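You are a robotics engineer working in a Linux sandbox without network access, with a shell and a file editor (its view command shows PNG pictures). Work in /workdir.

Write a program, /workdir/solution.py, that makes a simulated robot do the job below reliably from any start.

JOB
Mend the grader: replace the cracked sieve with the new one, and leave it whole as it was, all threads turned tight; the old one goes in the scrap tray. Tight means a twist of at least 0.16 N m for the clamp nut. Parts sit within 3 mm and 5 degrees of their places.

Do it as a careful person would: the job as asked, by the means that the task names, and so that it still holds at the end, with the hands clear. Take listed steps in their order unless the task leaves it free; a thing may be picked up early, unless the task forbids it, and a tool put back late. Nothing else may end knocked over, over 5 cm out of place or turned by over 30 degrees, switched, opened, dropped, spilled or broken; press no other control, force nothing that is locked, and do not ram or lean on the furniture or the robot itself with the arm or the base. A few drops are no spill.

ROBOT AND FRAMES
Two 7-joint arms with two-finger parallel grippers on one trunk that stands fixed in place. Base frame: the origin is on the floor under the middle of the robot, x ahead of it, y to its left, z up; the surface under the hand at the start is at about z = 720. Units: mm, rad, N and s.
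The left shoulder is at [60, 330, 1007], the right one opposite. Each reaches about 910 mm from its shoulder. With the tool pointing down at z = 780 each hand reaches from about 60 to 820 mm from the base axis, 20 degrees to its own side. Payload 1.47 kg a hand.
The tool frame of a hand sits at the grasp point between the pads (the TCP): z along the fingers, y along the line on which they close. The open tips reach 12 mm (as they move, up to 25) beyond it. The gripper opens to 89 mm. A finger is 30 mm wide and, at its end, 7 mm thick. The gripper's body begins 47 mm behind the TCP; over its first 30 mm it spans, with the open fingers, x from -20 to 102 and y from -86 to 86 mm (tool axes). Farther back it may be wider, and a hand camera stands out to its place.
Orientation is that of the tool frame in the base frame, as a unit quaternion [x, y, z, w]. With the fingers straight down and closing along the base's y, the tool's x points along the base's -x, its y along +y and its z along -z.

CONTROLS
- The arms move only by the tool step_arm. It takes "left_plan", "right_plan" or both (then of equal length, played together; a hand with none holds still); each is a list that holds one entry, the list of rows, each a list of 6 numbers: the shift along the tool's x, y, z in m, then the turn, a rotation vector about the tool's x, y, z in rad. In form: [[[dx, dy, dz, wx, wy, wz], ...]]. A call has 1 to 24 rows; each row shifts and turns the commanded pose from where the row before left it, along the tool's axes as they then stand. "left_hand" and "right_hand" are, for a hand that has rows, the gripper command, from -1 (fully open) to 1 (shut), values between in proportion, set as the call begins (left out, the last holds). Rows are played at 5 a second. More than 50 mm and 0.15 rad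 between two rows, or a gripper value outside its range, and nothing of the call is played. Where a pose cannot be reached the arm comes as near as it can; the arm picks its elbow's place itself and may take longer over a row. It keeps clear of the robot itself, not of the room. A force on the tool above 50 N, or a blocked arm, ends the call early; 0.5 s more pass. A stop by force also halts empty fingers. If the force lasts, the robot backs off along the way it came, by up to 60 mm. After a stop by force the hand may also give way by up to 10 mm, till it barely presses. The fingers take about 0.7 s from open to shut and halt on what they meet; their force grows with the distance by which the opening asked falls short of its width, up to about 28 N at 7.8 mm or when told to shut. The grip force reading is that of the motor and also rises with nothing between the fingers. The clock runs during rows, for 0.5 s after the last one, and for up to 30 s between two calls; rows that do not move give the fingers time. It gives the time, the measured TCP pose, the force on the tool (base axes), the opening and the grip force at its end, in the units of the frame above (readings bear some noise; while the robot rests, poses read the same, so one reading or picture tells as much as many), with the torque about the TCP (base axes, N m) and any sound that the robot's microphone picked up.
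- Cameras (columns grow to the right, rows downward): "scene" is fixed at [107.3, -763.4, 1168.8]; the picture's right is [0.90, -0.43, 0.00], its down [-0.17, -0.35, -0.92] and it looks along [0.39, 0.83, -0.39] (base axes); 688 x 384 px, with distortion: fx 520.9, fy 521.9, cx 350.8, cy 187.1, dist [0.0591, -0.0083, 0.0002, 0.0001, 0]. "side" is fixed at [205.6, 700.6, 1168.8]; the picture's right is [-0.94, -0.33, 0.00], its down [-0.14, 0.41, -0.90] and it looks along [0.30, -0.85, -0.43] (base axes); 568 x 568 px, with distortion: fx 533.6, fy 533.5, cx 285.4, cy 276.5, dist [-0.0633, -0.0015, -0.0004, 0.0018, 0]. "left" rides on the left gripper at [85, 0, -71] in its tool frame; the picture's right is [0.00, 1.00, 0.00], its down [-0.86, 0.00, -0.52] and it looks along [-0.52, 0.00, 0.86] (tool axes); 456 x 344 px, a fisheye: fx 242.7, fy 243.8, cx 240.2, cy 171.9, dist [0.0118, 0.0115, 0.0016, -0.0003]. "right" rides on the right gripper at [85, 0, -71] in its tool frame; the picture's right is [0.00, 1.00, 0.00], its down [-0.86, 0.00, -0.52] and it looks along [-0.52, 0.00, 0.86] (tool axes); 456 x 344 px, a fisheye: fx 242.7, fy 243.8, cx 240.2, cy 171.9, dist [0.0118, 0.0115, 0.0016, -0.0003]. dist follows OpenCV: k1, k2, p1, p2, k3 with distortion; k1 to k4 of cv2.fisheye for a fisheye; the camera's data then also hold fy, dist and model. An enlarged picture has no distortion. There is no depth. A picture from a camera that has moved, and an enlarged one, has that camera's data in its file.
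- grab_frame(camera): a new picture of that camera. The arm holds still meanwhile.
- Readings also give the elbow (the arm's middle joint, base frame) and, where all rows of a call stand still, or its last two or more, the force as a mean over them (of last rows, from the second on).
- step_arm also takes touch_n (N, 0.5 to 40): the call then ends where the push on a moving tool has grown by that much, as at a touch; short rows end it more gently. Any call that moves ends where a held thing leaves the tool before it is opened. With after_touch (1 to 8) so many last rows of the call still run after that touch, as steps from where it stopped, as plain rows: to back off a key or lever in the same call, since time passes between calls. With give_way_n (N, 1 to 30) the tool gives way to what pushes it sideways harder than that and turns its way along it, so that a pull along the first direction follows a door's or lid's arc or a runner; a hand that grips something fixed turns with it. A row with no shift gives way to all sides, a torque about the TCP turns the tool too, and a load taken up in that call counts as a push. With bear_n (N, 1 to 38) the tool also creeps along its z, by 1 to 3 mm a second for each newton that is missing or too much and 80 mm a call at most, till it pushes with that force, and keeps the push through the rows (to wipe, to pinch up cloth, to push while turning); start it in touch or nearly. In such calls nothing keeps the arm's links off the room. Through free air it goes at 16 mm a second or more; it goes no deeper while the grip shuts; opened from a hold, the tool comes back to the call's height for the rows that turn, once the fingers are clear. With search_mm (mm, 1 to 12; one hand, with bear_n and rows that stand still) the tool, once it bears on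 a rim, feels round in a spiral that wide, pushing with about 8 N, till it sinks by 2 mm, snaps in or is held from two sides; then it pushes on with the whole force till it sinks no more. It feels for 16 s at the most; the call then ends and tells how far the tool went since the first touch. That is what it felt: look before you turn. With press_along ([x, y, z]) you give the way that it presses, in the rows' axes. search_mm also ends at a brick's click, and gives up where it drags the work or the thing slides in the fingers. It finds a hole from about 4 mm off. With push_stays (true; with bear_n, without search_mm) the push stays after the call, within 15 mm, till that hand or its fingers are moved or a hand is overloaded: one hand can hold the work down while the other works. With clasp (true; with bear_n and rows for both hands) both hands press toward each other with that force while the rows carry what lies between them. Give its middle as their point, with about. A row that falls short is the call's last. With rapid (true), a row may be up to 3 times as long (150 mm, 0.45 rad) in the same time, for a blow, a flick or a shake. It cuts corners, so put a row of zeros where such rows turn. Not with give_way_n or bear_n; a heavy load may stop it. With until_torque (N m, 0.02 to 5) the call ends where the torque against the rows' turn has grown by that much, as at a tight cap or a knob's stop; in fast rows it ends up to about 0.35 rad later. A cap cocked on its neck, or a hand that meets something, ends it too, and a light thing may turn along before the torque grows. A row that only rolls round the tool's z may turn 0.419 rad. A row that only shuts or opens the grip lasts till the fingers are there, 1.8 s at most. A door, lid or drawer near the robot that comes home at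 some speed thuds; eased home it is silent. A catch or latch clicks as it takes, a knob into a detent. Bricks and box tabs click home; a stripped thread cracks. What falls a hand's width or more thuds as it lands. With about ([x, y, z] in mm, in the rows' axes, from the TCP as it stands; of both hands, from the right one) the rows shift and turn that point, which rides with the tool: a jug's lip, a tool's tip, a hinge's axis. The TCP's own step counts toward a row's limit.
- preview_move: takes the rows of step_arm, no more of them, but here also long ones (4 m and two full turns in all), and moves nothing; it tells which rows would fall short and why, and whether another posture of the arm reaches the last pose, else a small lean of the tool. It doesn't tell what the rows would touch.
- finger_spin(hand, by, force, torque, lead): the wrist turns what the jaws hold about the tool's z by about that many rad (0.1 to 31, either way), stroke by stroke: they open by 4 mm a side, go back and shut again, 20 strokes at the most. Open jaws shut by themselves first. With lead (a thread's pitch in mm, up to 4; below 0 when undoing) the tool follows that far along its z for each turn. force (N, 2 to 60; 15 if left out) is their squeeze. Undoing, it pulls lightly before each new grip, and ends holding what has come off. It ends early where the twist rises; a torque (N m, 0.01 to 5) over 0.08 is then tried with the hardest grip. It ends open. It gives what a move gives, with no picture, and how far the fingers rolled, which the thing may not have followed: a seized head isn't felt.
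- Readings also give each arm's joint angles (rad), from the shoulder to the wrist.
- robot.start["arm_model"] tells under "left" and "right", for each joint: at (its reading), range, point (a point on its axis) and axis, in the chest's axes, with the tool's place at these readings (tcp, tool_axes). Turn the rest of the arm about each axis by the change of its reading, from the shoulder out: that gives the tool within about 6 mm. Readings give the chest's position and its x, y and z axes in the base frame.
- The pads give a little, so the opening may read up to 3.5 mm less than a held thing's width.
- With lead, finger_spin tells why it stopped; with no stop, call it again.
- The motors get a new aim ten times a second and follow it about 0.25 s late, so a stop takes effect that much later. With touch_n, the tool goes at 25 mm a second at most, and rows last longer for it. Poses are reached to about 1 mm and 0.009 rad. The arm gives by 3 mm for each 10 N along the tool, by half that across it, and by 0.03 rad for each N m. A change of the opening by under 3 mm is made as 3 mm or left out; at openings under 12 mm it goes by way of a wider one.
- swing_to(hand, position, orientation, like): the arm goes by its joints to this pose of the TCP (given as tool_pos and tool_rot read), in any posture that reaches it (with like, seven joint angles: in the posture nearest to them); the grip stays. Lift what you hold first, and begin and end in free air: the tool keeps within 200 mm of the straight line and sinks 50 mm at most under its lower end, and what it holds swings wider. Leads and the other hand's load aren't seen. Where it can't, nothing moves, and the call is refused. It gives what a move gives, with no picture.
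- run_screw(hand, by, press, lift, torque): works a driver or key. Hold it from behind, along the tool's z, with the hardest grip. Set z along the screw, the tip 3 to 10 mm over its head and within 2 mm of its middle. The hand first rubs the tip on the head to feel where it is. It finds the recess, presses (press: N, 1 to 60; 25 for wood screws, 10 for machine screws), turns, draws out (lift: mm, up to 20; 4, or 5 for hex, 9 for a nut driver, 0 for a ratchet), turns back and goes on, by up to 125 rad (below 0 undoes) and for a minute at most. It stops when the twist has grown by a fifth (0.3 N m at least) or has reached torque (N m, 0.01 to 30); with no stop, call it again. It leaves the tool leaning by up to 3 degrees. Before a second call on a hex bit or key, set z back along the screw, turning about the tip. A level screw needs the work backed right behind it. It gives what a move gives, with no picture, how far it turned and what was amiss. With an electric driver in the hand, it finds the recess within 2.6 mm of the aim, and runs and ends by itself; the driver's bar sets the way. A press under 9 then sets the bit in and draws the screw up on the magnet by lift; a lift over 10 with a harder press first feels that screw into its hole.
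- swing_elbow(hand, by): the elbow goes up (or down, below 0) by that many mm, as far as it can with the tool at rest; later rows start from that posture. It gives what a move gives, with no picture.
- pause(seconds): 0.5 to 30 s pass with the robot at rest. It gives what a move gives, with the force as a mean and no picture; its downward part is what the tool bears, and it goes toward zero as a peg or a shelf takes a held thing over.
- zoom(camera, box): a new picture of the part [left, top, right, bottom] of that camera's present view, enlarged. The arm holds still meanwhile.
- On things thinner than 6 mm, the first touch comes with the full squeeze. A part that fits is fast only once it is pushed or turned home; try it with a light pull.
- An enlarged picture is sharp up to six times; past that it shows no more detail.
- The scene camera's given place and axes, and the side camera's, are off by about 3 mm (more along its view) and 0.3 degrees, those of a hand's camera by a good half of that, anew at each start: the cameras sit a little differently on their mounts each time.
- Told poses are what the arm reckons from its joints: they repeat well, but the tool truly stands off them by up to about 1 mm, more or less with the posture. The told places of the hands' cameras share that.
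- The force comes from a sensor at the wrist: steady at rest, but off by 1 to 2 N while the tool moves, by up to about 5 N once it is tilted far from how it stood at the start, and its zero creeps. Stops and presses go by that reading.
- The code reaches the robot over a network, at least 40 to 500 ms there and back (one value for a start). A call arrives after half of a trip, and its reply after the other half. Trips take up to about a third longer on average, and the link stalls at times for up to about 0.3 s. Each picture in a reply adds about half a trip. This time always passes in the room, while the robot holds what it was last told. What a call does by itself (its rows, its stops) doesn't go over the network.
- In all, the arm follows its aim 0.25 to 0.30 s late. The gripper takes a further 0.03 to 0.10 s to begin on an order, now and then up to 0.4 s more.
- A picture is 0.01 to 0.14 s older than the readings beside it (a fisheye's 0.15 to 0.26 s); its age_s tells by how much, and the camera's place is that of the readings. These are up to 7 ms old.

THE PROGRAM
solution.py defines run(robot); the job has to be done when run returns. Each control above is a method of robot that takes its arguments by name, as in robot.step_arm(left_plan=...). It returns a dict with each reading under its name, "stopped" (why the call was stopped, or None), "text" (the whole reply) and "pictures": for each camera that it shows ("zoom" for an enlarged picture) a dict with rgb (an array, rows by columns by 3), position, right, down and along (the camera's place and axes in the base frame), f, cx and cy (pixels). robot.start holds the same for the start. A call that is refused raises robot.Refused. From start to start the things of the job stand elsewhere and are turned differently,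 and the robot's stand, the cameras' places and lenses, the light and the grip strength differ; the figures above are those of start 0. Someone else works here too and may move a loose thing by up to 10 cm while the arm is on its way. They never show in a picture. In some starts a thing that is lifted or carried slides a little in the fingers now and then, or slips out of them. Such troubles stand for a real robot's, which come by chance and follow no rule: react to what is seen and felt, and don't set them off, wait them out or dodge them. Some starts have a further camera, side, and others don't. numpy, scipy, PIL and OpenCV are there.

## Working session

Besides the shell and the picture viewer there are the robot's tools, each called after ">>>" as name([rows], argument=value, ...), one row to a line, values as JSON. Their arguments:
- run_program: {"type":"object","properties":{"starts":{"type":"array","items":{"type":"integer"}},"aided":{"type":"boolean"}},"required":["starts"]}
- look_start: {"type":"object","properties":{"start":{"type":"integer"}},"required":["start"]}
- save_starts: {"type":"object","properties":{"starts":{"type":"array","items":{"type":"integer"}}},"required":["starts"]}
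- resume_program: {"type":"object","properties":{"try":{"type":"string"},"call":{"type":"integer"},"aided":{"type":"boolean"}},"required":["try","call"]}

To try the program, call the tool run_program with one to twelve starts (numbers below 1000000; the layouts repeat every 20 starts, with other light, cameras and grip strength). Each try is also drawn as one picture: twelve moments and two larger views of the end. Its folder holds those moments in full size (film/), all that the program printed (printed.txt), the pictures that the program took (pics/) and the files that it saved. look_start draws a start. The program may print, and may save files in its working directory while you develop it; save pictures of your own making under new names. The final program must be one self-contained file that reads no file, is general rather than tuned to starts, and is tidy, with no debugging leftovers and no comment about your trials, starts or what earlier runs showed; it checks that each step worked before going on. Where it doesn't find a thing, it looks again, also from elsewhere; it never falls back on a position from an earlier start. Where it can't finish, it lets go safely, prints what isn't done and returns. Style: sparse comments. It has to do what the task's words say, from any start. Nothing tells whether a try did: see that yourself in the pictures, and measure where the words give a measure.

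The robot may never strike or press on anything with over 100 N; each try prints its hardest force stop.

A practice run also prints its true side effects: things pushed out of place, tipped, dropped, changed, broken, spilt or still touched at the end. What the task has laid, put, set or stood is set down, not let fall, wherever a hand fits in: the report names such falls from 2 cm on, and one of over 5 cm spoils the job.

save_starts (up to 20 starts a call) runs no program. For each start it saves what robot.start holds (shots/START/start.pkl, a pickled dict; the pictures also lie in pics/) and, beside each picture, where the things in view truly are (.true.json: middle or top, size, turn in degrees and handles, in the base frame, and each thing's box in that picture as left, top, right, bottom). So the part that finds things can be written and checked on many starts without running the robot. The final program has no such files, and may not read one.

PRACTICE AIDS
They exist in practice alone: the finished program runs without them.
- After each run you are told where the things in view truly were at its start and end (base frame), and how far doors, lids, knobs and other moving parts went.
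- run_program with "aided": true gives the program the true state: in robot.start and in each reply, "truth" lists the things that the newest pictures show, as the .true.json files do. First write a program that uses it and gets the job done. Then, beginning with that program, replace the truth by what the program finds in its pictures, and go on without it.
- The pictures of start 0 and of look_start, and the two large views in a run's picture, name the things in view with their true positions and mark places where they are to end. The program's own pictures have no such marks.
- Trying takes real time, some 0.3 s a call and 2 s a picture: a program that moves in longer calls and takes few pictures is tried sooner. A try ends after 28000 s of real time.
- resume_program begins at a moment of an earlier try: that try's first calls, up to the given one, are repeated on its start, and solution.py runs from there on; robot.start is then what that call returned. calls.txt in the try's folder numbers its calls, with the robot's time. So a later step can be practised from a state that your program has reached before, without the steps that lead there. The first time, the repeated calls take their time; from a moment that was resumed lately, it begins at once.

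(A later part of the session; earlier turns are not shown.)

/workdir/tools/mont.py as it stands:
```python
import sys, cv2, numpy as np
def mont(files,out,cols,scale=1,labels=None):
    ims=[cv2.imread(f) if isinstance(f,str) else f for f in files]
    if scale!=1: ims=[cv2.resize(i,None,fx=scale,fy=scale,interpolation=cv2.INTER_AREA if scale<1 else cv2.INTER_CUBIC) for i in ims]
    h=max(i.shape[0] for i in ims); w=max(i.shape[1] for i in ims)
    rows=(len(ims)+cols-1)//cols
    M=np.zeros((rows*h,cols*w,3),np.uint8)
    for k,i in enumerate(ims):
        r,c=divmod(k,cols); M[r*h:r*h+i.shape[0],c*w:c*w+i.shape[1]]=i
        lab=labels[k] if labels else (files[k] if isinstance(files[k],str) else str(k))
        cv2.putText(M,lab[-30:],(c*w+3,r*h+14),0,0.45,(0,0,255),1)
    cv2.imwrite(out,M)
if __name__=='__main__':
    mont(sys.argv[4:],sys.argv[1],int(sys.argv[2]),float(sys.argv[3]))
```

View /workdir/view/a.png

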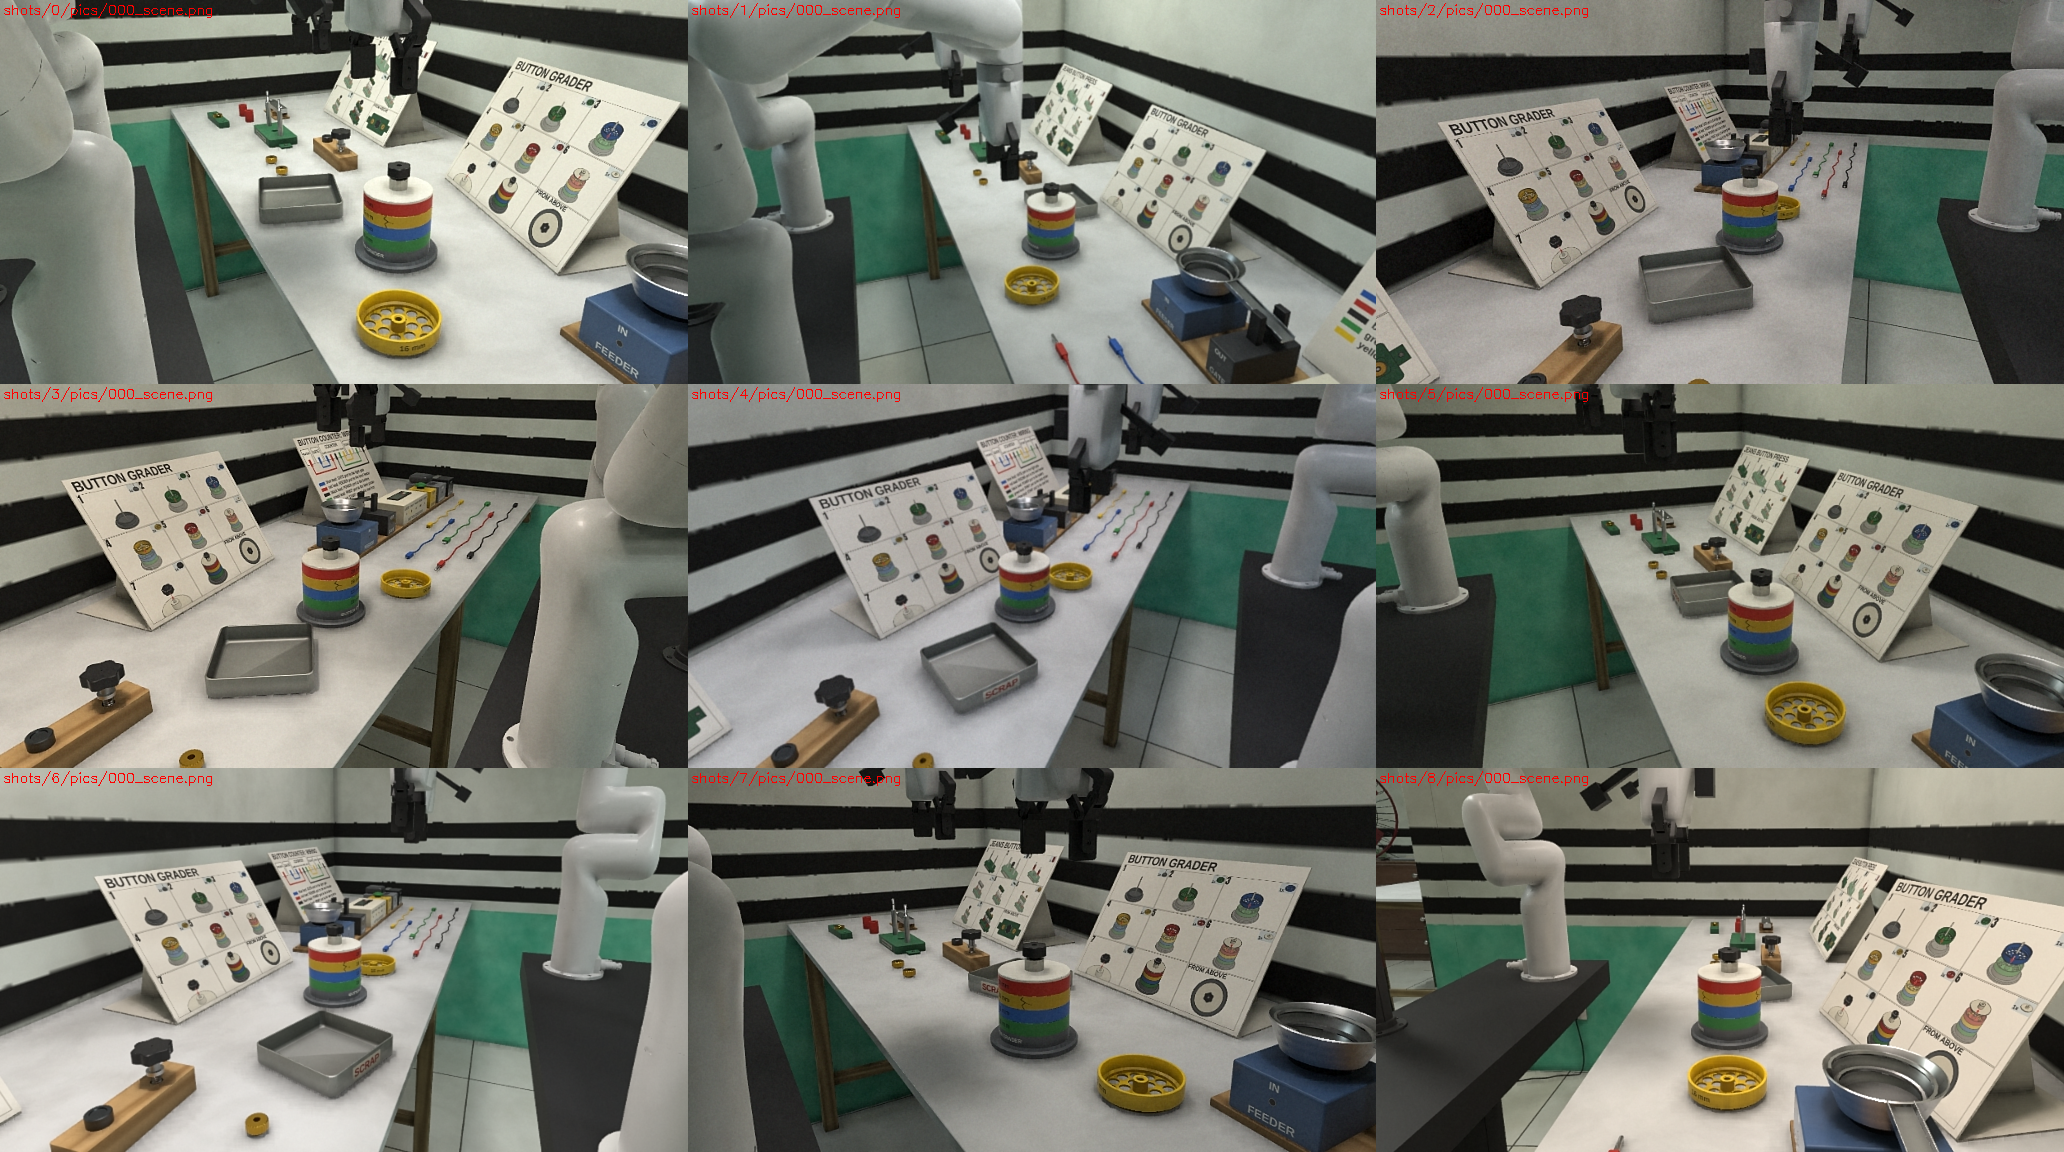

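View /workdir/view/b.png

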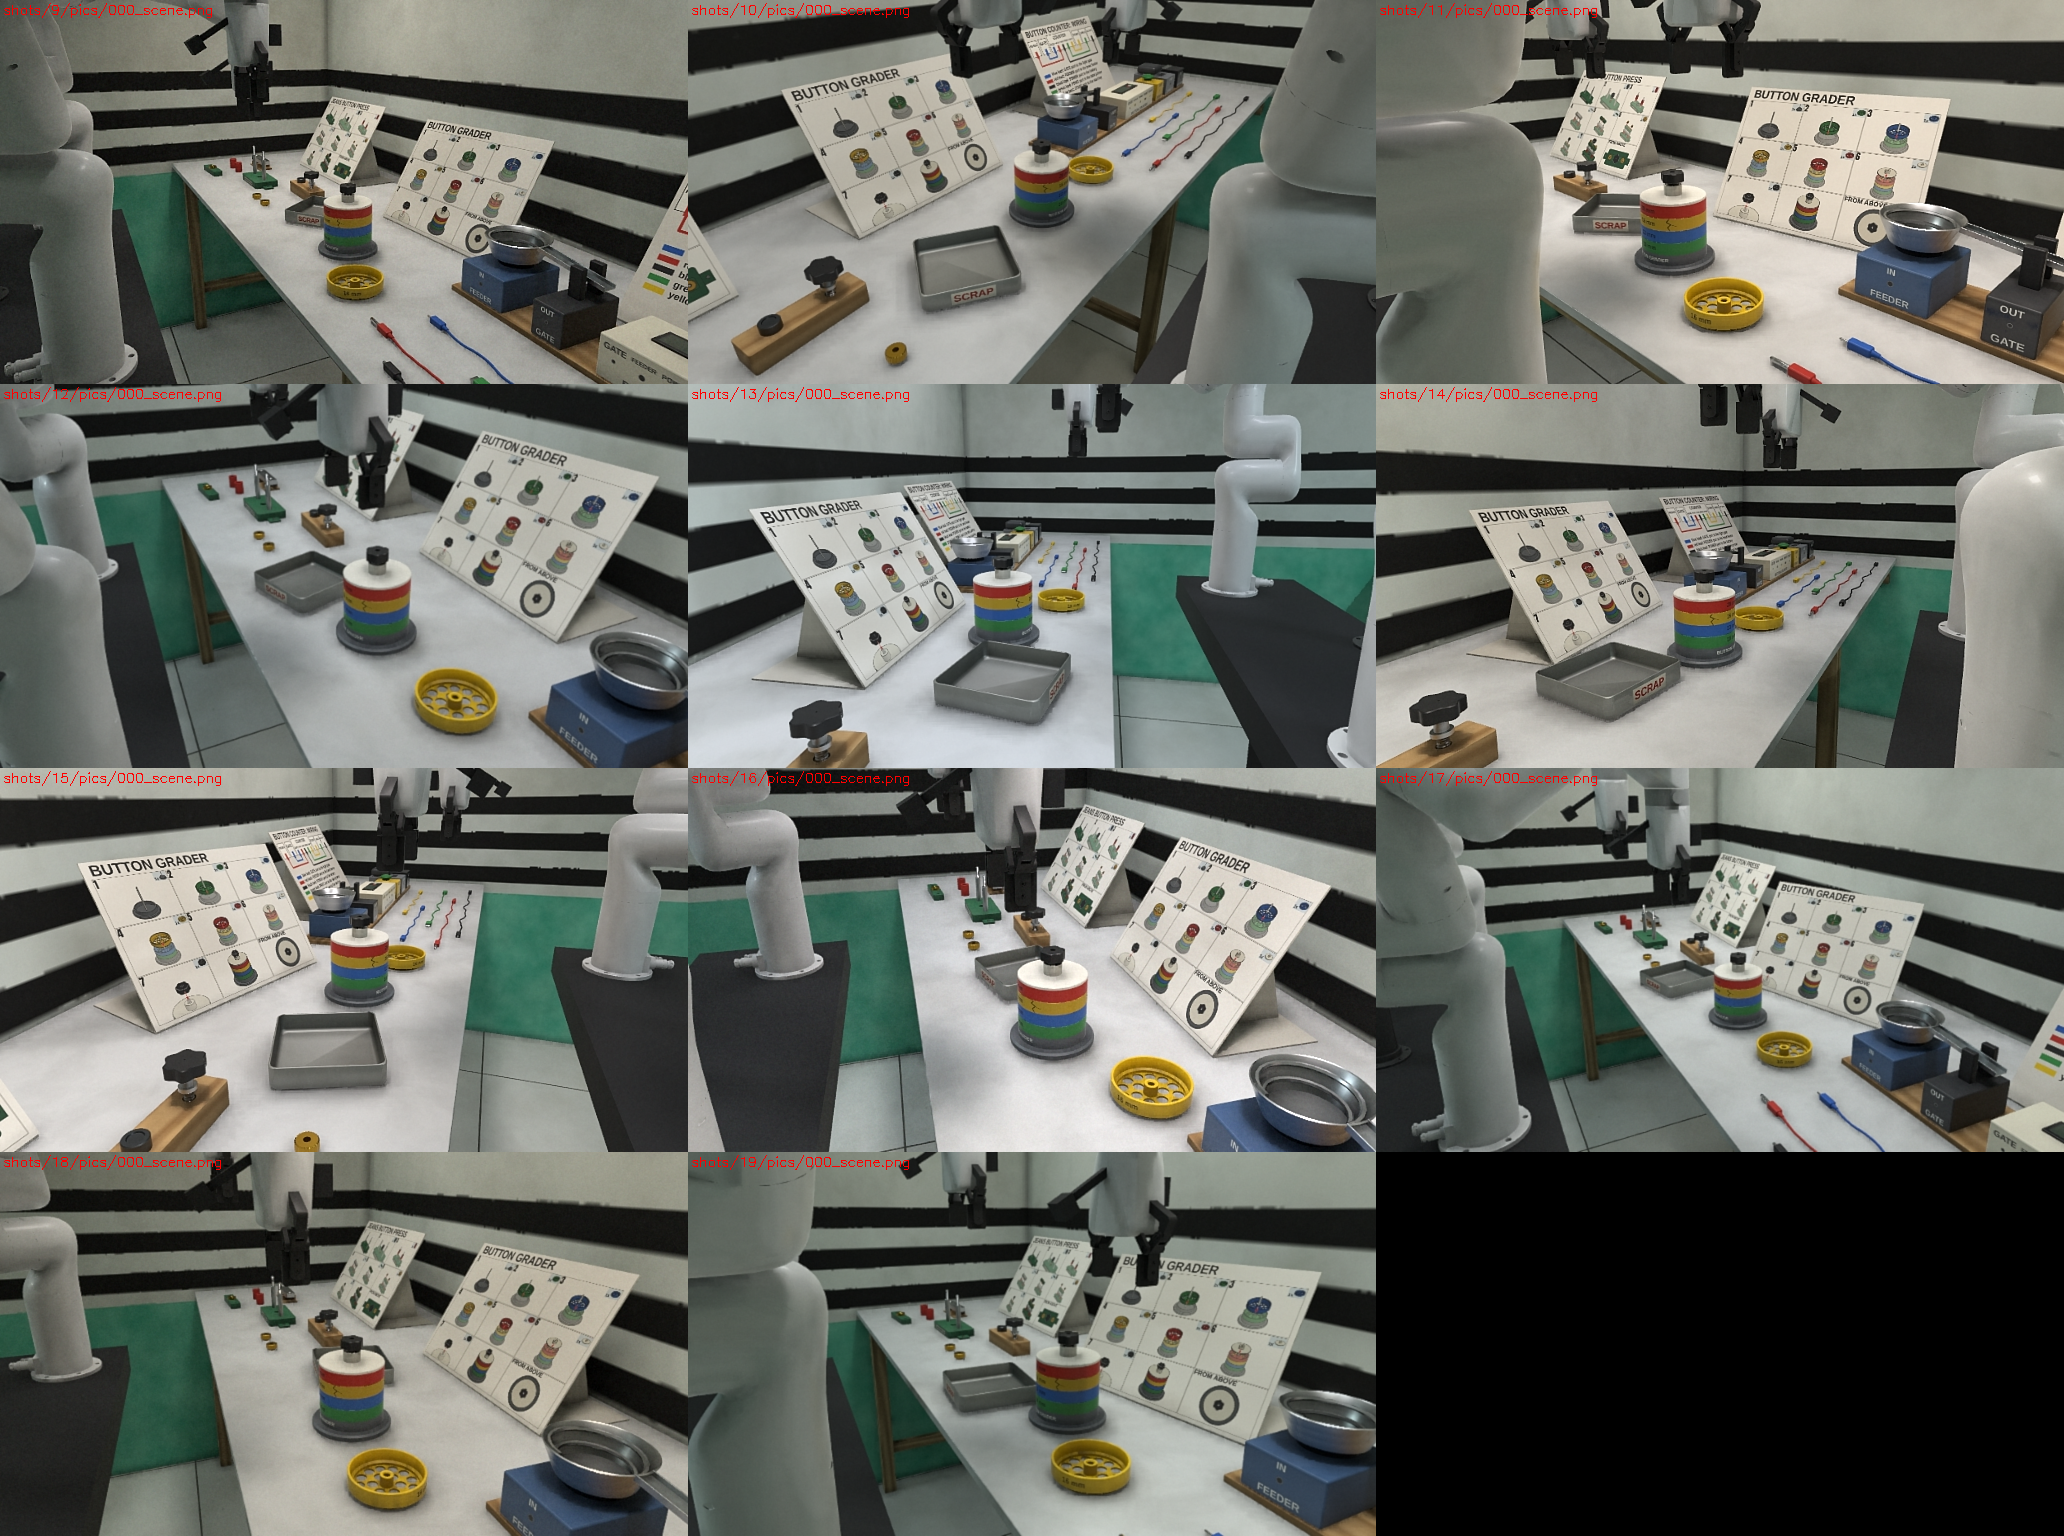

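```bash
cd /workdir; cat > lib0.py <<'E'
import numpy as np, cv2, time
from scipy.spatial.transform import Rotation as Rot
def down(yaw=0.0):
    return Rot.from_euler('z',yaw).as_matrix()@np.diag([-1.,1,-1])
class Bot:
    def __init__(s,robot):
        s.r=robot; s.last=robot.start
    def pose(s,h):
        return np.array(s.last[h+'_tool_pos'],float),Rot.from_quat(s.last[h+'_tool_rot']).as_matrix()
    def rows(s,h,p,R=None,step=40.,turn=0.12):
        p0,R0=s.pose(h); R=R0 if R is None else R; p=np.array(p,float)
        w=Rot.from_matrix(R0.T@R).as_rotvec()
        n=max(1,int(np.ceil(max(np.linalg.norm(p-p0)/step,np.linalg.norm(w)/turn))))
        out=[]
        for k in range(n):
            Rk=R0@Rot.from_rotvec(w*k/n).as_matrix()
            out.append([*(Rk.T@(p-p0)/n/1000),*(w/n)])
        return [[float(x) for x in r] for r in out]
    def step(s,h,rows,grip=None,**kw):
        a={h+'_plan':[rows]}
        if grip is not None: a[h+'_hand']=grip
        s.last=s.r.step_arm(**a,**kw); return s.last
    def move(s,h,p,R=None,grip=None,step=40.,turn=0.12,**kw):
        rows=s.rows(h,p,R,step,turn)
        while rows:
            s.step(h,rows[:24],grip,**kw); rows=rows[24:]
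            if s.last['stopped']: print('stopped',s.last['stopped']); break
        return s.last
def project(pic,P):
    P=np.atleast_2d(P)-pic['position']
    X=np.stack([P@pic['right'],P@pic['down'],P@pic['along']],-1)
    f,fy=pic['f'],pic.get('fy',pic['f']); d=pic.get('dist')
    if pic.get('model')=='fisheye':
        r=np.hypot(X[:,0],X[:,1]); t=np.arctan2(r,X[:,2])
        td=t*(1+d[0]*t**2+d[1]*t**4+d[2]*t**6+d[3]*t**8); u=X[:,0]*td/r; v=X[:,1]*td/r
    else:
        u=X[:,0]/X[:,2]; v=X[:,1]/X[:,2]
        if d is not None:
            r2=u*u+v*v; k=1+d[0]*r2+d[1]*r2**2+d[4]*r2**3
            u,v=u*k+2*d[2]*u*v+d[3]*(r2+2*u*u),v*k+d[2]*(r2+2*v*v)+2*d[3]*u*v
    return np.stack([f*u+pic['cx'],fy*v+pic['cy']],-1)
def zoom_at(b,cam,pic,P,r):
    c=project(pic,P)[0]; hw=pic['f']*r/np.linalg.norm(np.array(P)-pic['position'])
    H,W=pic['rgb'].shape[:2]
    box=[int(max(0,c[0]-hw)),int(max(0,c[1]-hw)),int(min(W,c[0]+hw)),int(min(H,c[1]+hw))]
    z=b.r.zoom(camera=cam,box=box); print(box,z['text'][-300:]); p=z['pictures']['zoom']
    print({k:(v.shape if k=='rgb' else v) for k,v in p.items()})
    return p
E
cat lib0.py > solution.py; cat >> solution.py <<'E'
def run(robot):
    b=Bot(robot); P=robot.start['pictures']
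    print(robot.start.get('truth'))
    G=np.array([507,-100,800.]); N=np.array([407,-279,733.])
    robot.zoom(camera='scene',box=[440,50,688,280])
    robot.zoom(camera='side',box=[0,120,215,340])
    zoom_at(b,'scene',P['scene'],G,100)
    zoom_at(b,'side',P['side'],G,100)
    zoom_at(b,'scene',P['scene'],N,75)
    r=b.move('right',[430,-279,830],down())
    print(r['text'],list(r['pictures']))
    p=robot.grab_frame(camera='right')['pictures']['right']
    zoom_at(b,'right',p,N,70)
    b.move('right',[400,-200,950],down())
    r=b.move('right',[400,-100,930],down())
    p=robot.grab_frame(camera='right')['pictures']['right']
    zoom_at(b,'right',p,G,100)
    zoom_at(b,'right',p,G+[0,0,65],40)
    r=b.move('right',[560,-100,1000],Rot.from_euler('y',-0.3).as_matrix()@down())
    p=robot.grab_frame(camera='right')['pictures']['right']
    zoom_at(b,'right',p,[760,-100,850],200)
E
```

```text
(no output)
```

>>> run_program(starts=[0], aided=true)

```text
start 0: the program ran to its end; ended at 12 s after 16 calls; force stops 0; side effects: none; picture: runs/002_start0/film.png
truly, at the start (base frame, mm): green sieve middle [507.0, -100.0, 759.0], turned -90.0 degrees; blue sieve middle [507.0, -100.0, 780.0], turned -90.0 degrees; new sieve middle [407.0, -279.0, 733.0], turned 169.0 degrees; red sieve middle [507.0, -100.0, 822.0], turned -90.0 degrees; grader lid middle [507.0, -100.0, 844.0], turned -90.0 degrees; clamp nut middle [507.0, -100.0, 869.0], turned -90.0 degrees; cracked sieve middle [507.0, -100.0, 801.0], turned -90.0 degrees; scrap tray top [424.0, 149.0, 724.0], turned -106.0 degrees; scrap tray middle [424.0, 149.0, 737.0], turned -106.0 degrees; spindle middle [597.0, 325.0, 765.0], turned -90.0 degrees; grader base middle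 [507.0, -100.0, 795.0], turned -90.0 degrees; thumb nut middle [447.0, 330.0, 728.0], turned -90.0 degrees; red plug middle [394.0, -446.0, 726.0], turned 0.0 degrees; blue plug middle [488.0, -474.0, 726.0], turned 0.0 degrees; die block middle [597.0, 365.0, 738.0], turned -90.0 degrees; thumb nut middle [447.0, 410.0, 728.0], turned -90.0 degrees
truly, at the end (base frame, mm): green sieve middle [507.0, -100.0, 759.0], turned -90.0 degrees; blue sieve middle [507.0, -100.0, 780.0], turned -90.0 degrees; new sieve middle [407.0, -279.0, 733.0], turned 169.0 degrees; red sieve middle [507.0, -100.0, 822.0], turned -90.0 degrees; grader lid middle [507.0, -100.0, 844.0], turned -90.0 degrees; clamp nut middle [507.0, -100.0, 869.0], turned -90.0 degrees; cracked sieve middle [507.0, -100.0, 801.0], turned -90.0 degrees; scrap tray top [424.0, 149.0, 724.0], turned -106.0 degrees; grader base middle [507.0, -100.0, 795.0], turned -90.0 degrees; scrap tray middle [424.0, 149.0, 737.0], turned -106.0 degrees; leaflet middle [830.0, -81.0, 853.0], turned -100.0 degrees; spindle middle [597.0, 325.0, 765.0], turned -90.0 degrees; thumb nut middle [447.0, 330.0, 728.0], turned -90.0 degrees; die block middle [597.0, 365.0, 738.0], turned -90.0 degrees; thumb nut middle [447.0, 410.0, 728.0], turned -90.0 degrees; cup die middle [597.0, 410.0, 756.0], turned -90.0 degrees
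292]), 'f': 2629.9, 'cx': 350.4, 'cy': 382.8, 'age_s': 0.094, 'rgb': (568, 568, 3)}
[345, 270, 453, 379] 3.55 times; it has an f, cx and cy of its own
{'position': array([ 107.3, -763.4, 1168.8]), 'right': array([ 0.9043, -0.4268,  0.    ]), 'down': array([-0.1657, -0.351 , -0.9216]), 'along': array([ 0.3934,  0.8334, -0.3882]), 'f': 1850.0, 'cx': 173.3, 'cy': -292.7, 'age_s': 0.079, 'rgb': (382, 688, 3)}
t: 4.0
left_tool_pos: [447.9, 116.6, 1043.6]
left_tool_rot: [0.001, 1.0, 0.0, 0.0]
left_wrist_force: [0.1, 0.0, 0.1]
left_wrist_torque: [-0.01, 0.01, 0.0]
left_opening: 88.8
left_grasp_force: 0.1
left_joint angles: [0.475, -0.126, 0.028, 1.958, 0.003, 1.307, -2.642]
left_elbow: [73.1, 321.8, 1304.0]
right_tool_pos: [429.9, -279.5, 829.8]
right_tool_rot: [-0.001, 1.0, 0.0, -0.003]
right_wrist_force: [0.0, -0.4, 0.2]
right_wrist_torque: [0.07, 0.0, 0.0]
right_opening: 88.8
right_grasp_force: 0.1
right_joint angles: [1.541, -0.442, -1.428, 2.532, -0.635, 0.791, -2.532]
right_elbow: [108.1, -450.0, 1274.9]
right joints allow a turn about the tool's z of: [5.934, -0.873]
chest position: [-0.1, -0.0, 1007.0]
chest axes: [[1.0, 0.0, 0.0], [0.0, 1.0, 0.0], [0.0, 0.0, 1.0]] []
[146, 30, 337, 221] 2.00 times; it has an f, cx and cy of its own
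{'position': array([ 345.5, -280.3,  900.3]), 'right': array([-1.7e-03,  1.0e+00, -8.0e-04]), 'down': array([0.8567, 0.0019, 0.5157]), 'along': array([ 5.157e-01,  3.000e-04, -8.567e-01]), 'f': 486.6, 'cx': 224.3, 'cy': 344.3, 'age_s': 0.193, 'rgb': (456, 456, 3)}
[153, 138, 328, 313] 2.21 times; it has an f, cx and cy of its own
{'position': array([ 315.5,  -99.6, 1000.5]), 'right': array([ 0.0015,  1.    , -0.0032]), 'down': array([8.577e-01, 3.000e-04, 5.142e-01]), 'along': array([ 0.5142, -0.0035, -0.8577]), 'f': 536.9, 'cx': 226.9, 'cy': 84.0, 'age_s': 0.206, 'rgb': (456, 456, 3)}
[199, 232, 281, 314] 4.58 times; it has an f, cx and cy of its own
{'position': array([ 315.5,  -99.6, 1000.4]), 'right': array([ 0.0015,  1.    , -0.0031]), 'down': array([8.577e-01, 3.000e-04, 5.140e-01]), 'along': array([ 0.5141, -0.0035, -0.8577]), 'f': 1110.8, 'cx': 229.0, 'cy': -279.3, 'age_s': 0.218, 'rgb': (456, 456, 3)}
[105, 75, 377, 344] 1.23 times; it has an f, cx and cy of its own
{'position': array([ 458.3, -100.5, 1041. ]), 'right': array([ 9.0e-04,  1.0e+00, -7.8e-03]), 'down': array([0.6651, 0.0052, 0.7468]), 'along': array([ 0.7468, -0.0059, -0.6651]), 'f': 299.2, 'cx': 226.1, 'cy': 154.2, 'age_s': 0.192, 'rgb': (456, 456, 3)}
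```

```bash
cd /workdir; ls runs/002_start0 runs/002_start0/pics; cat runs/002_start0/calls.txt | cut -c1-200; head -c 3500 runs/002_start0/printed.txt | tail -c 1800;  python3 tools/mont.py view/a.png 3 1 runs/002_start0/pics/*zoom*.png
```

```text
runs/002_start0:
calls.txt
film
film.png
pics
printed.txt
solution.py

runs/002_start0/pics:
000_left.json
000_left.png
000_right.json
000_right.png
000_scene.json
000_scene.png
000_side.json
000_side.png
001_zoom.json
001_zoom.png
002_zoom.json
002_zoom.png
003_zoom.json
003_zoom.png
004_zoom.json
004_zoom.png
005_zoom.json
005_zoom.png
007_right.json
007_right.png
008_zoom.json
008_zoom.png
012_right.json
012_right.png
013_zoom.json
013_zoom.png
014_zoom.json
014_zoom.png
016_right.json
016_right.png
018_zoom.json
018_zoom.png
1 0.2 s zoom
2 0.6 s zoom
3 1.0 s zoom
4 1.4 s zoom
5 1.8 s zoom
6 4.0 s step_arm
7 4.3 s grab_frame
8 4.8 s zoom
9 6.5 s step_arm
10 8.1 s step_arm
11 8.4 s grab_frame
12 8.8 s zoom
13 9.2 s zoom
14 11.4 s step_arm
15 11.7 s grab_frame
16 12.1 s zoom
6.0, 726.0], 'size': [13.0, 12.0, 72.0], 'yaw': 0.0, 'tilt': 90, 'foot_top_z': [720.0, 732.0]}, {'name': 'blue plug', 'centre': [488.0, -474.0, 726.0], 'size': [13.0, 12.0, 56.0], 'yaw': 0.0, 'tilt': 90, 'foot_top_z': [720.0, 732.0]}, {'name': 'die block', 'centre': [597.0, 365.0, 738.0], 'size': [170.0, 50.0, 36.0], 'yaw': -90.0, 'tilt': 0, 'foot_top_z': [720.0, 756.0]}, {'name': 'thumb nut', 'centre': [447.0, 410.0, 728.0], 'size': [28.0, 28.0, 16.0], 'yaw': -90.0, 'tilt': 0, 'foot_top_z': [720.0, 736.0]}]
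[337, 151, 459, 272] 3.17 times; it has an f, cx and cy of its own
{'position': array([ 107.3, -763.4, 1168.8]), 'right': array([ 0.9043, -0.4268,  0.    ]), 'down': array([-0.1657, -0.351 , -0.9216]), 'along': array([ 0.3934,  0.8334, -0.3882]), 'f': 1650.8, 'cx': 194.8, 'cy': 113.9, 'age_s': 0.089, 'rgb': (382, 688, 3)}
[215, 199, 329, 314] 4.93 times; it has an f, cx and cy of its own
{'position': array([ 205.6,  700.6, 1168.8]), 'right': array([-0.9447, -0.328 ,  0.    ]), 'down': array([-0.1408,  0.4054, -0.9032]), 'along': array([ 0.2963, -0.8532, -0.4292]), 'f': 2629.9, 'cx': 350.4, 'cy': 382.8, 'age_s': 0.094, 'rgb': (568, 568, 3)}
[345, 270, 453, 379] 3.55 times; it has an f, cx and cy of its own
{'position': array([ 107.3, -763.4, 1168.8]), 'right': array([ 0.9043, -0.4268,  0.    ]), 'down': array([-0.1657, -0.351 , -0.9216]), 'along': array([ 0.3934,  0.8334, -0.3882]), 'f': 1850.0, 'cx': 173.3, 'cy': -292.7, 'age_s': 0.079, 'rgb': (382, 688, 3)}
t: 4.0
left_tool_pos: [447.9, 116.6, 1043.6]
left_tool_rot: [0.001, 1.0, 0.0, 0.0]
left_wrist_force: [0.1, 0.0, 0.1]
left_wrist_torque: [-0.01, 0.01, 0.0]
left_opening: 88.8
left_grasp_force: 0.1
left_joint angles: [0.475, -0.126, 0.028, 1.958, 0.003, 1.307, -2.642]
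left_elbow: [73.1, 321.8, 1304.0]
right_tool_p
```

View /workdir/view/a.png

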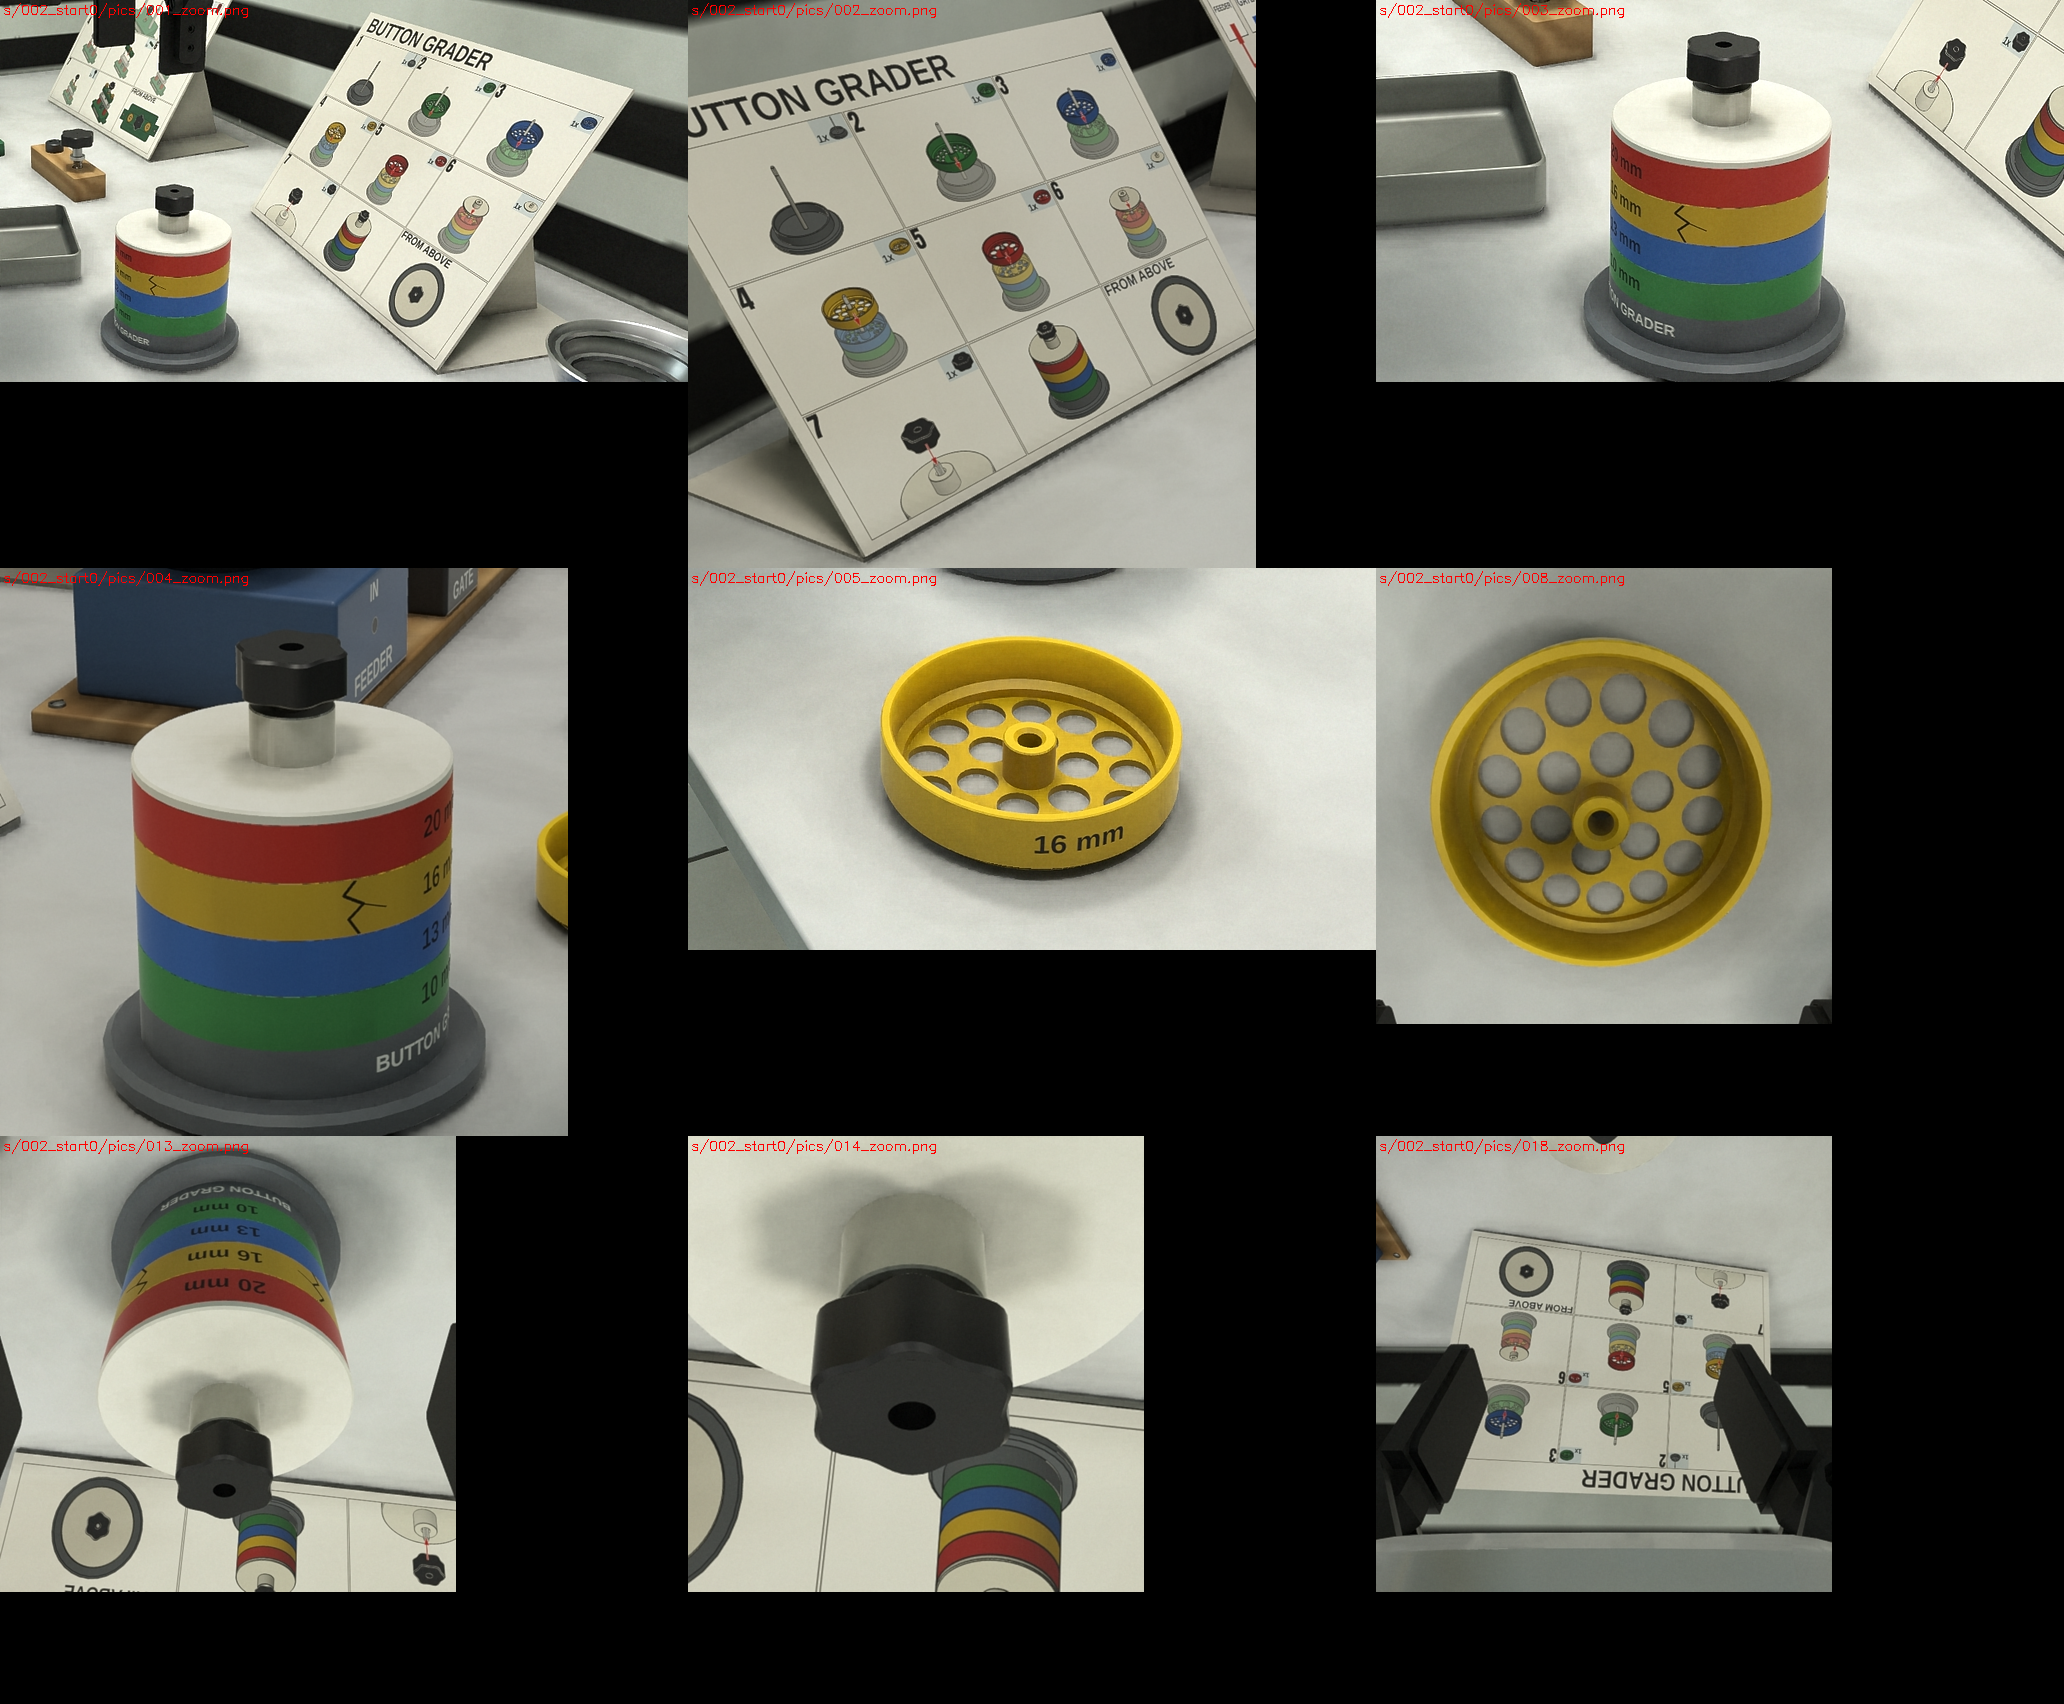

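```bash
cd /workdir; cat >> lib0.py <<'E'
def show(b,h,tag=''):
    r=b.last
    print(tag,'t',r['t'],'p',r[h+'_tool_pos'],'yaw %.1f'%np.degrees(np.arctan2(*(-b.pose(h)[1][1::-1,0]))),'F',r[h+'_wrist_force'],'T',r[h+'_wrist_torque'],'o',r[h+'_opening'],'g',r[h+'_grasp_force'],'j7',r[h+'_joint angles'][6],'stop',r['stopped'])
    extra=[l for l in r['text'].split('\n') if not l.startswith(('left_','right_','chest','t:'))]
    if extra: print('    ',extra)
def still(b,h,n=3,grip=None,**kw):
    return b.step(h,[[0.]*6]*n,grip,**kw)
def gv(w): return float(np.clip(1-2*w/88.8,-1,1))
E
sed -i "s/; print(box,z\['text'\]\[-300:\])//; /print({k:(v.shape/d" lib0.py
cat lib0.py > solution.py; cat >> solution.py <<'E'
def run(robot):
    b=Bot(robot); P=robot.start['pictures']; h='right'
    G=np.array([507,-100,0.])
    b.move(h,G+[0,0,950],down()); show(b,h)
    for w in (60,36,20,0):
        still(b,h,5,gv(w)); show(b,h,w)
        zoom_at(b,'side',P['side'],G+[0,0,970],70)
    still(b,h,5,gv(60))
    b.move(h,G+[0,0,884],down()); show(b,h)
    still(b,h,5,1); show(b,h,'grip')
    robot.grab_frame(camera='right')
    zoom_at(b,'side',P['side'],G+[0,0,880],60)
    for k in range(3):
        b.last=robot.finger_spin(hand=h,by=-12,lead=-1.25,torque=0.5); show(b,h,'spin'); print([k for k in b.last])
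        zoom_at(b,'side',P['side'],G+[0,0,880],60)
E
```

```text
(no output)
```

>>> run_program(starts=[0], aided=true)

```text
start 0: the program ran to its end; ended at 212 s after 20 calls; force stops 0; side effects: none; picture: runs/003_start0/film.png
truly, at the start (base frame, mm): green sieve middle [507.0, -100.0, 759.0], turned -90.0 degrees; blue sieve middle [507.0, -100.0, 780.0], turned -90.0 degrees; new sieve middle [407.0, -279.0, 733.0], turned 169.0 degrees; red sieve middle [507.0, -100.0, 822.0], turned -90.0 degrees; grader lid middle [507.0, -100.0, 844.0], turned -90.0 degrees; clamp nut middle [507.0, -100.0, 869.0], turned -90.0 degrees; cracked sieve middle [507.0, -100.0, 801.0], turned -90.0 degrees; scrap tray top [424.0, 149.0, 724.0], turned -106.0 degrees; scrap tray middle [424.0, 149.0, 737.0], turned -106.0 degrees; spindle middle [597.0, 325.0, 765.0], turned -90.0 degrees; grader base middle [507.0, -100.0, 795.0], turned -90.0 degrees; thumb nut middle [447.0, 330.0, 728.0], turned -90.0 degrees; red plug middle [394.0, -446.0, 726.0], turned 0.0 degrees; blue plug middle [488.0, -474.0, 726.0], turned 0.0 degrees; die block middle [597.0, 365.0, 738.0], turned -90.0 degrees; thumb nut middle [447.0, 410.0, 728.0], turned -90.0 degrees
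truly, at the end (base frame, mm): green sieve middle [507.0, -100.0, 759.0], turned -90.0 degrees; blue sieve middle [507.0, -100.0, 780.0], turned -90.0 degrees; new sieve middle [407.0, -279.0, 733.0], turned 169.0 degrees; red sieve middle [507.0, -99.0, 822.0], turned -90.0 degrees; grader lid middle [507.0, -99.0, 844.0], turned -90.0 degrees; clamp nut middle [507.0, -100.0, 876.0], turned 174.0 degrees; cracked sieve middle [507.0, -99.0, 801.0], turned -90.0 degrees; scrap tray top [424.0, 149.0, 724.0], turned -106.0 degrees; grader base middle [507.0, -100.0, 795.0], turned -90.0 degrees; scrap tray middle [424.0, 149.0, 737.0], turned -106.0 degrees; leaflet middle [830.0, -81.0, 853.0], turned -100.0 degrees; spindle middle [597.0, 325.0, 765.0], turned -90.0 degrees; thumb nut middle [447.0, 330.0, 728.0], turned -90.0 degrees; red plug middle [394.0, -446.0, 726.0], turned 0.0 degrees; blue plug middle [488.0, -474.0, 726.0], turned 0.0 degrees; die block middle [597.0, 365.0, 738.0], turned -90.0 degrees
-2.89 stop None
     ["right joints allow a turn about the tool's z of: [6.283, -0.175]"]
0 t 13.3 p [507.4, -99.5, 949.6] yaw 0.1 F [-0.1, 0.1, 0.1] T [-0.01, -0.01, 0.0] o 0.0 g 22.8 j7 -2.89 stop None
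     ["right joints allow a turn about the tool's z of: [6.283, -0.175]"]
 t 17.4 p [506.9, -100.9, 884.2] yaw 0.1 F [0.0, -0.1, -0.3] T [0.04, 0.0, 0.0] o 60.0 g 0.1 j7 -2.964 stop None
     ["right joints allow a turn about the tool's z of: [6.283, -0.175]"]
grip t 19.6 p [506.6, -99.7, 884.7] yaw 0.1 F [-0.7, 2.3, 0.1] T [0.03, -0.04, 0.21] o 40.0 g 27.7 j7 -2.962 stop None
     ["right joints allow a turn about the tool's z of: [6.283, -0.175]"]
spin t 83.8 p [505.9, -99.8, 887.4] yaw -32.4 F [-0.2, -0.4, 0.1] T [0.06, -0.02, 0.0] o 59.5 g 0.1 j7 -2.149 stop None
     ['fingers rolled: -12.008', 'strokes: 5']
['stopped', 'text', 't', 'left_tool_pos', 'left_tool_rot', 'left_wrist_force', 'left_mean force', 'left_wrist_torque', 'left_opening', 'left_grasp_force', 'left_joint angles', 'left_elbow', 'right_tool_pos', 'right_tool_rot', 'right_wrist_force', 'right_mean force', 'right_wrist_torque', 'right_opening', 'right_grasp_force', 'right_joint angles', 'right_elbow', 'chest position', 'chest axes', 'fingers rolled', 'strokes', 'truth', 'pictures']
spin t 145.7 p [506.5, -99.9, 889.7] yaw -64.8 F [-0.2, -0.5, -0.1] T [0.08, -0.03, 0.0] o 59.5 g 0.1 j7 -1.525 stop None
     ['fingers rolled: -12.008', 'strokes: 5']
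['stopped', 'text', 't', 'left_tool_pos', 'left_tool_rot', 'left_wrist_force', 'left_mean force', 'left_wrist_torque', 'left_opening', 'left_grasp_force', 'left_joint angles', 'left_elbow', 'right_tool_pos', 'right_tool_rot', 'right_wrist_force', 'right_mean force', 'right_wrist_torque', 'right_opening', 'right_grasp_force', 'right_joint angles', 'right_elbow', 'chest position', 'chest axes', 'fingers rolled', 'strokes', 'truth', 'pictures']
spin t 211.3 p [506.2, -99.9, 892.3] yaw -97.4 F [0.0, -0.1, -0.4] T [0.03, 0.0, -0.01] o 58.9 g 0.1 j7 -0.934 stop None
     ['fingers rolled: -12.008', 'strokes: 5']
['stopped', 'text', 't', 'left_tool_pos', 'left_tool_rot', 'left_wrist_force', 'left_mean force', 'left_wrist_torque', 'left_opening', 'left_grasp_force', 'left_joint angles', 'left_elbow', 'right_tool_pos', 'right_tool_rot', 'right_wrist_force', 'right_mean force', 'right_wrist_torque', 'right_opening', 'right_grasp_force', 'right_joint angles', 'right_elbow', 'chest position', 'chest axes', 'fingers rolled', 'strokes', 'truth', 'pictures']
```

```bash
cd /workdir; cat runs/003_start0/printed.txt | grep -v "^\['stopped" | cut -c1-220 | head -12; python3 tools/mont.py view/a.png 4 0.85 runs/003_start0/pics/*zoom*.png runs/003_start0/pics/01*right.png
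```

```text
 t 2.7 p [506.7, -100.5, 949.7] yaw 0.1 F [-0.1, 0.0, 0.2] T [0.0, -0.02, 0.0] o 88.8 g 0.0 j7 -2.89 stop None
     ["right joints allow a turn about the tool's z of: [6.283, -0.175]"]
60 t 5.8 p [506.7, -100.4, 949.8] yaw 0.1 F [0.0, 0.0, 0.2] T [0.01, 0.01, -0.01] o 60.0 g 0.0 j7 -2.89 stop None
     ["right joints allow a turn about the tool's z of: [6.283, -0.175]"]
36 t 8.4 p [507.4, -99.5, 949.6] yaw 0.1 F [-0.1, -0.1, 0.3] T [0.02, -0.02, -0.01] o 36.0 g 0.0 j7 -2.89 stop None
     ["right joints allow a turn about the tool's z of: [6.283, -0.175]"]
20 t 10.9 p [507.4, -99.5, 949.6] yaw 0.1 F [0.0, 0.0, 0.1] T [0.01, 0.0, 0.0] o 20.0 g 0.0 j7 -2.89 stop None
     ["right joints allow a turn about the tool's z of: [6.283, -0.175]"]
0 t 13.3 p [507.4, -99.5, 949.6] yaw 0.1 F [-0.1, 0.1, 0.1] T [-0.01, -0.01, 0.0] o 0.0 g 22.8 j7 -2.89 stop None
     ["right joints allow a turn about the tool's z of: [6.283, -0.175]"]
 t 17.4 p [506.9, -100.9, 884.2] yaw 0.1 F [0.0, -0.1, -0.3] T [0.04, 0.0, 0.0] o 60.0 g 0.1 j7 -2.964 stop None
     ["right joints allow a turn about the tool's z of: [6.283, -0.175]"]
```

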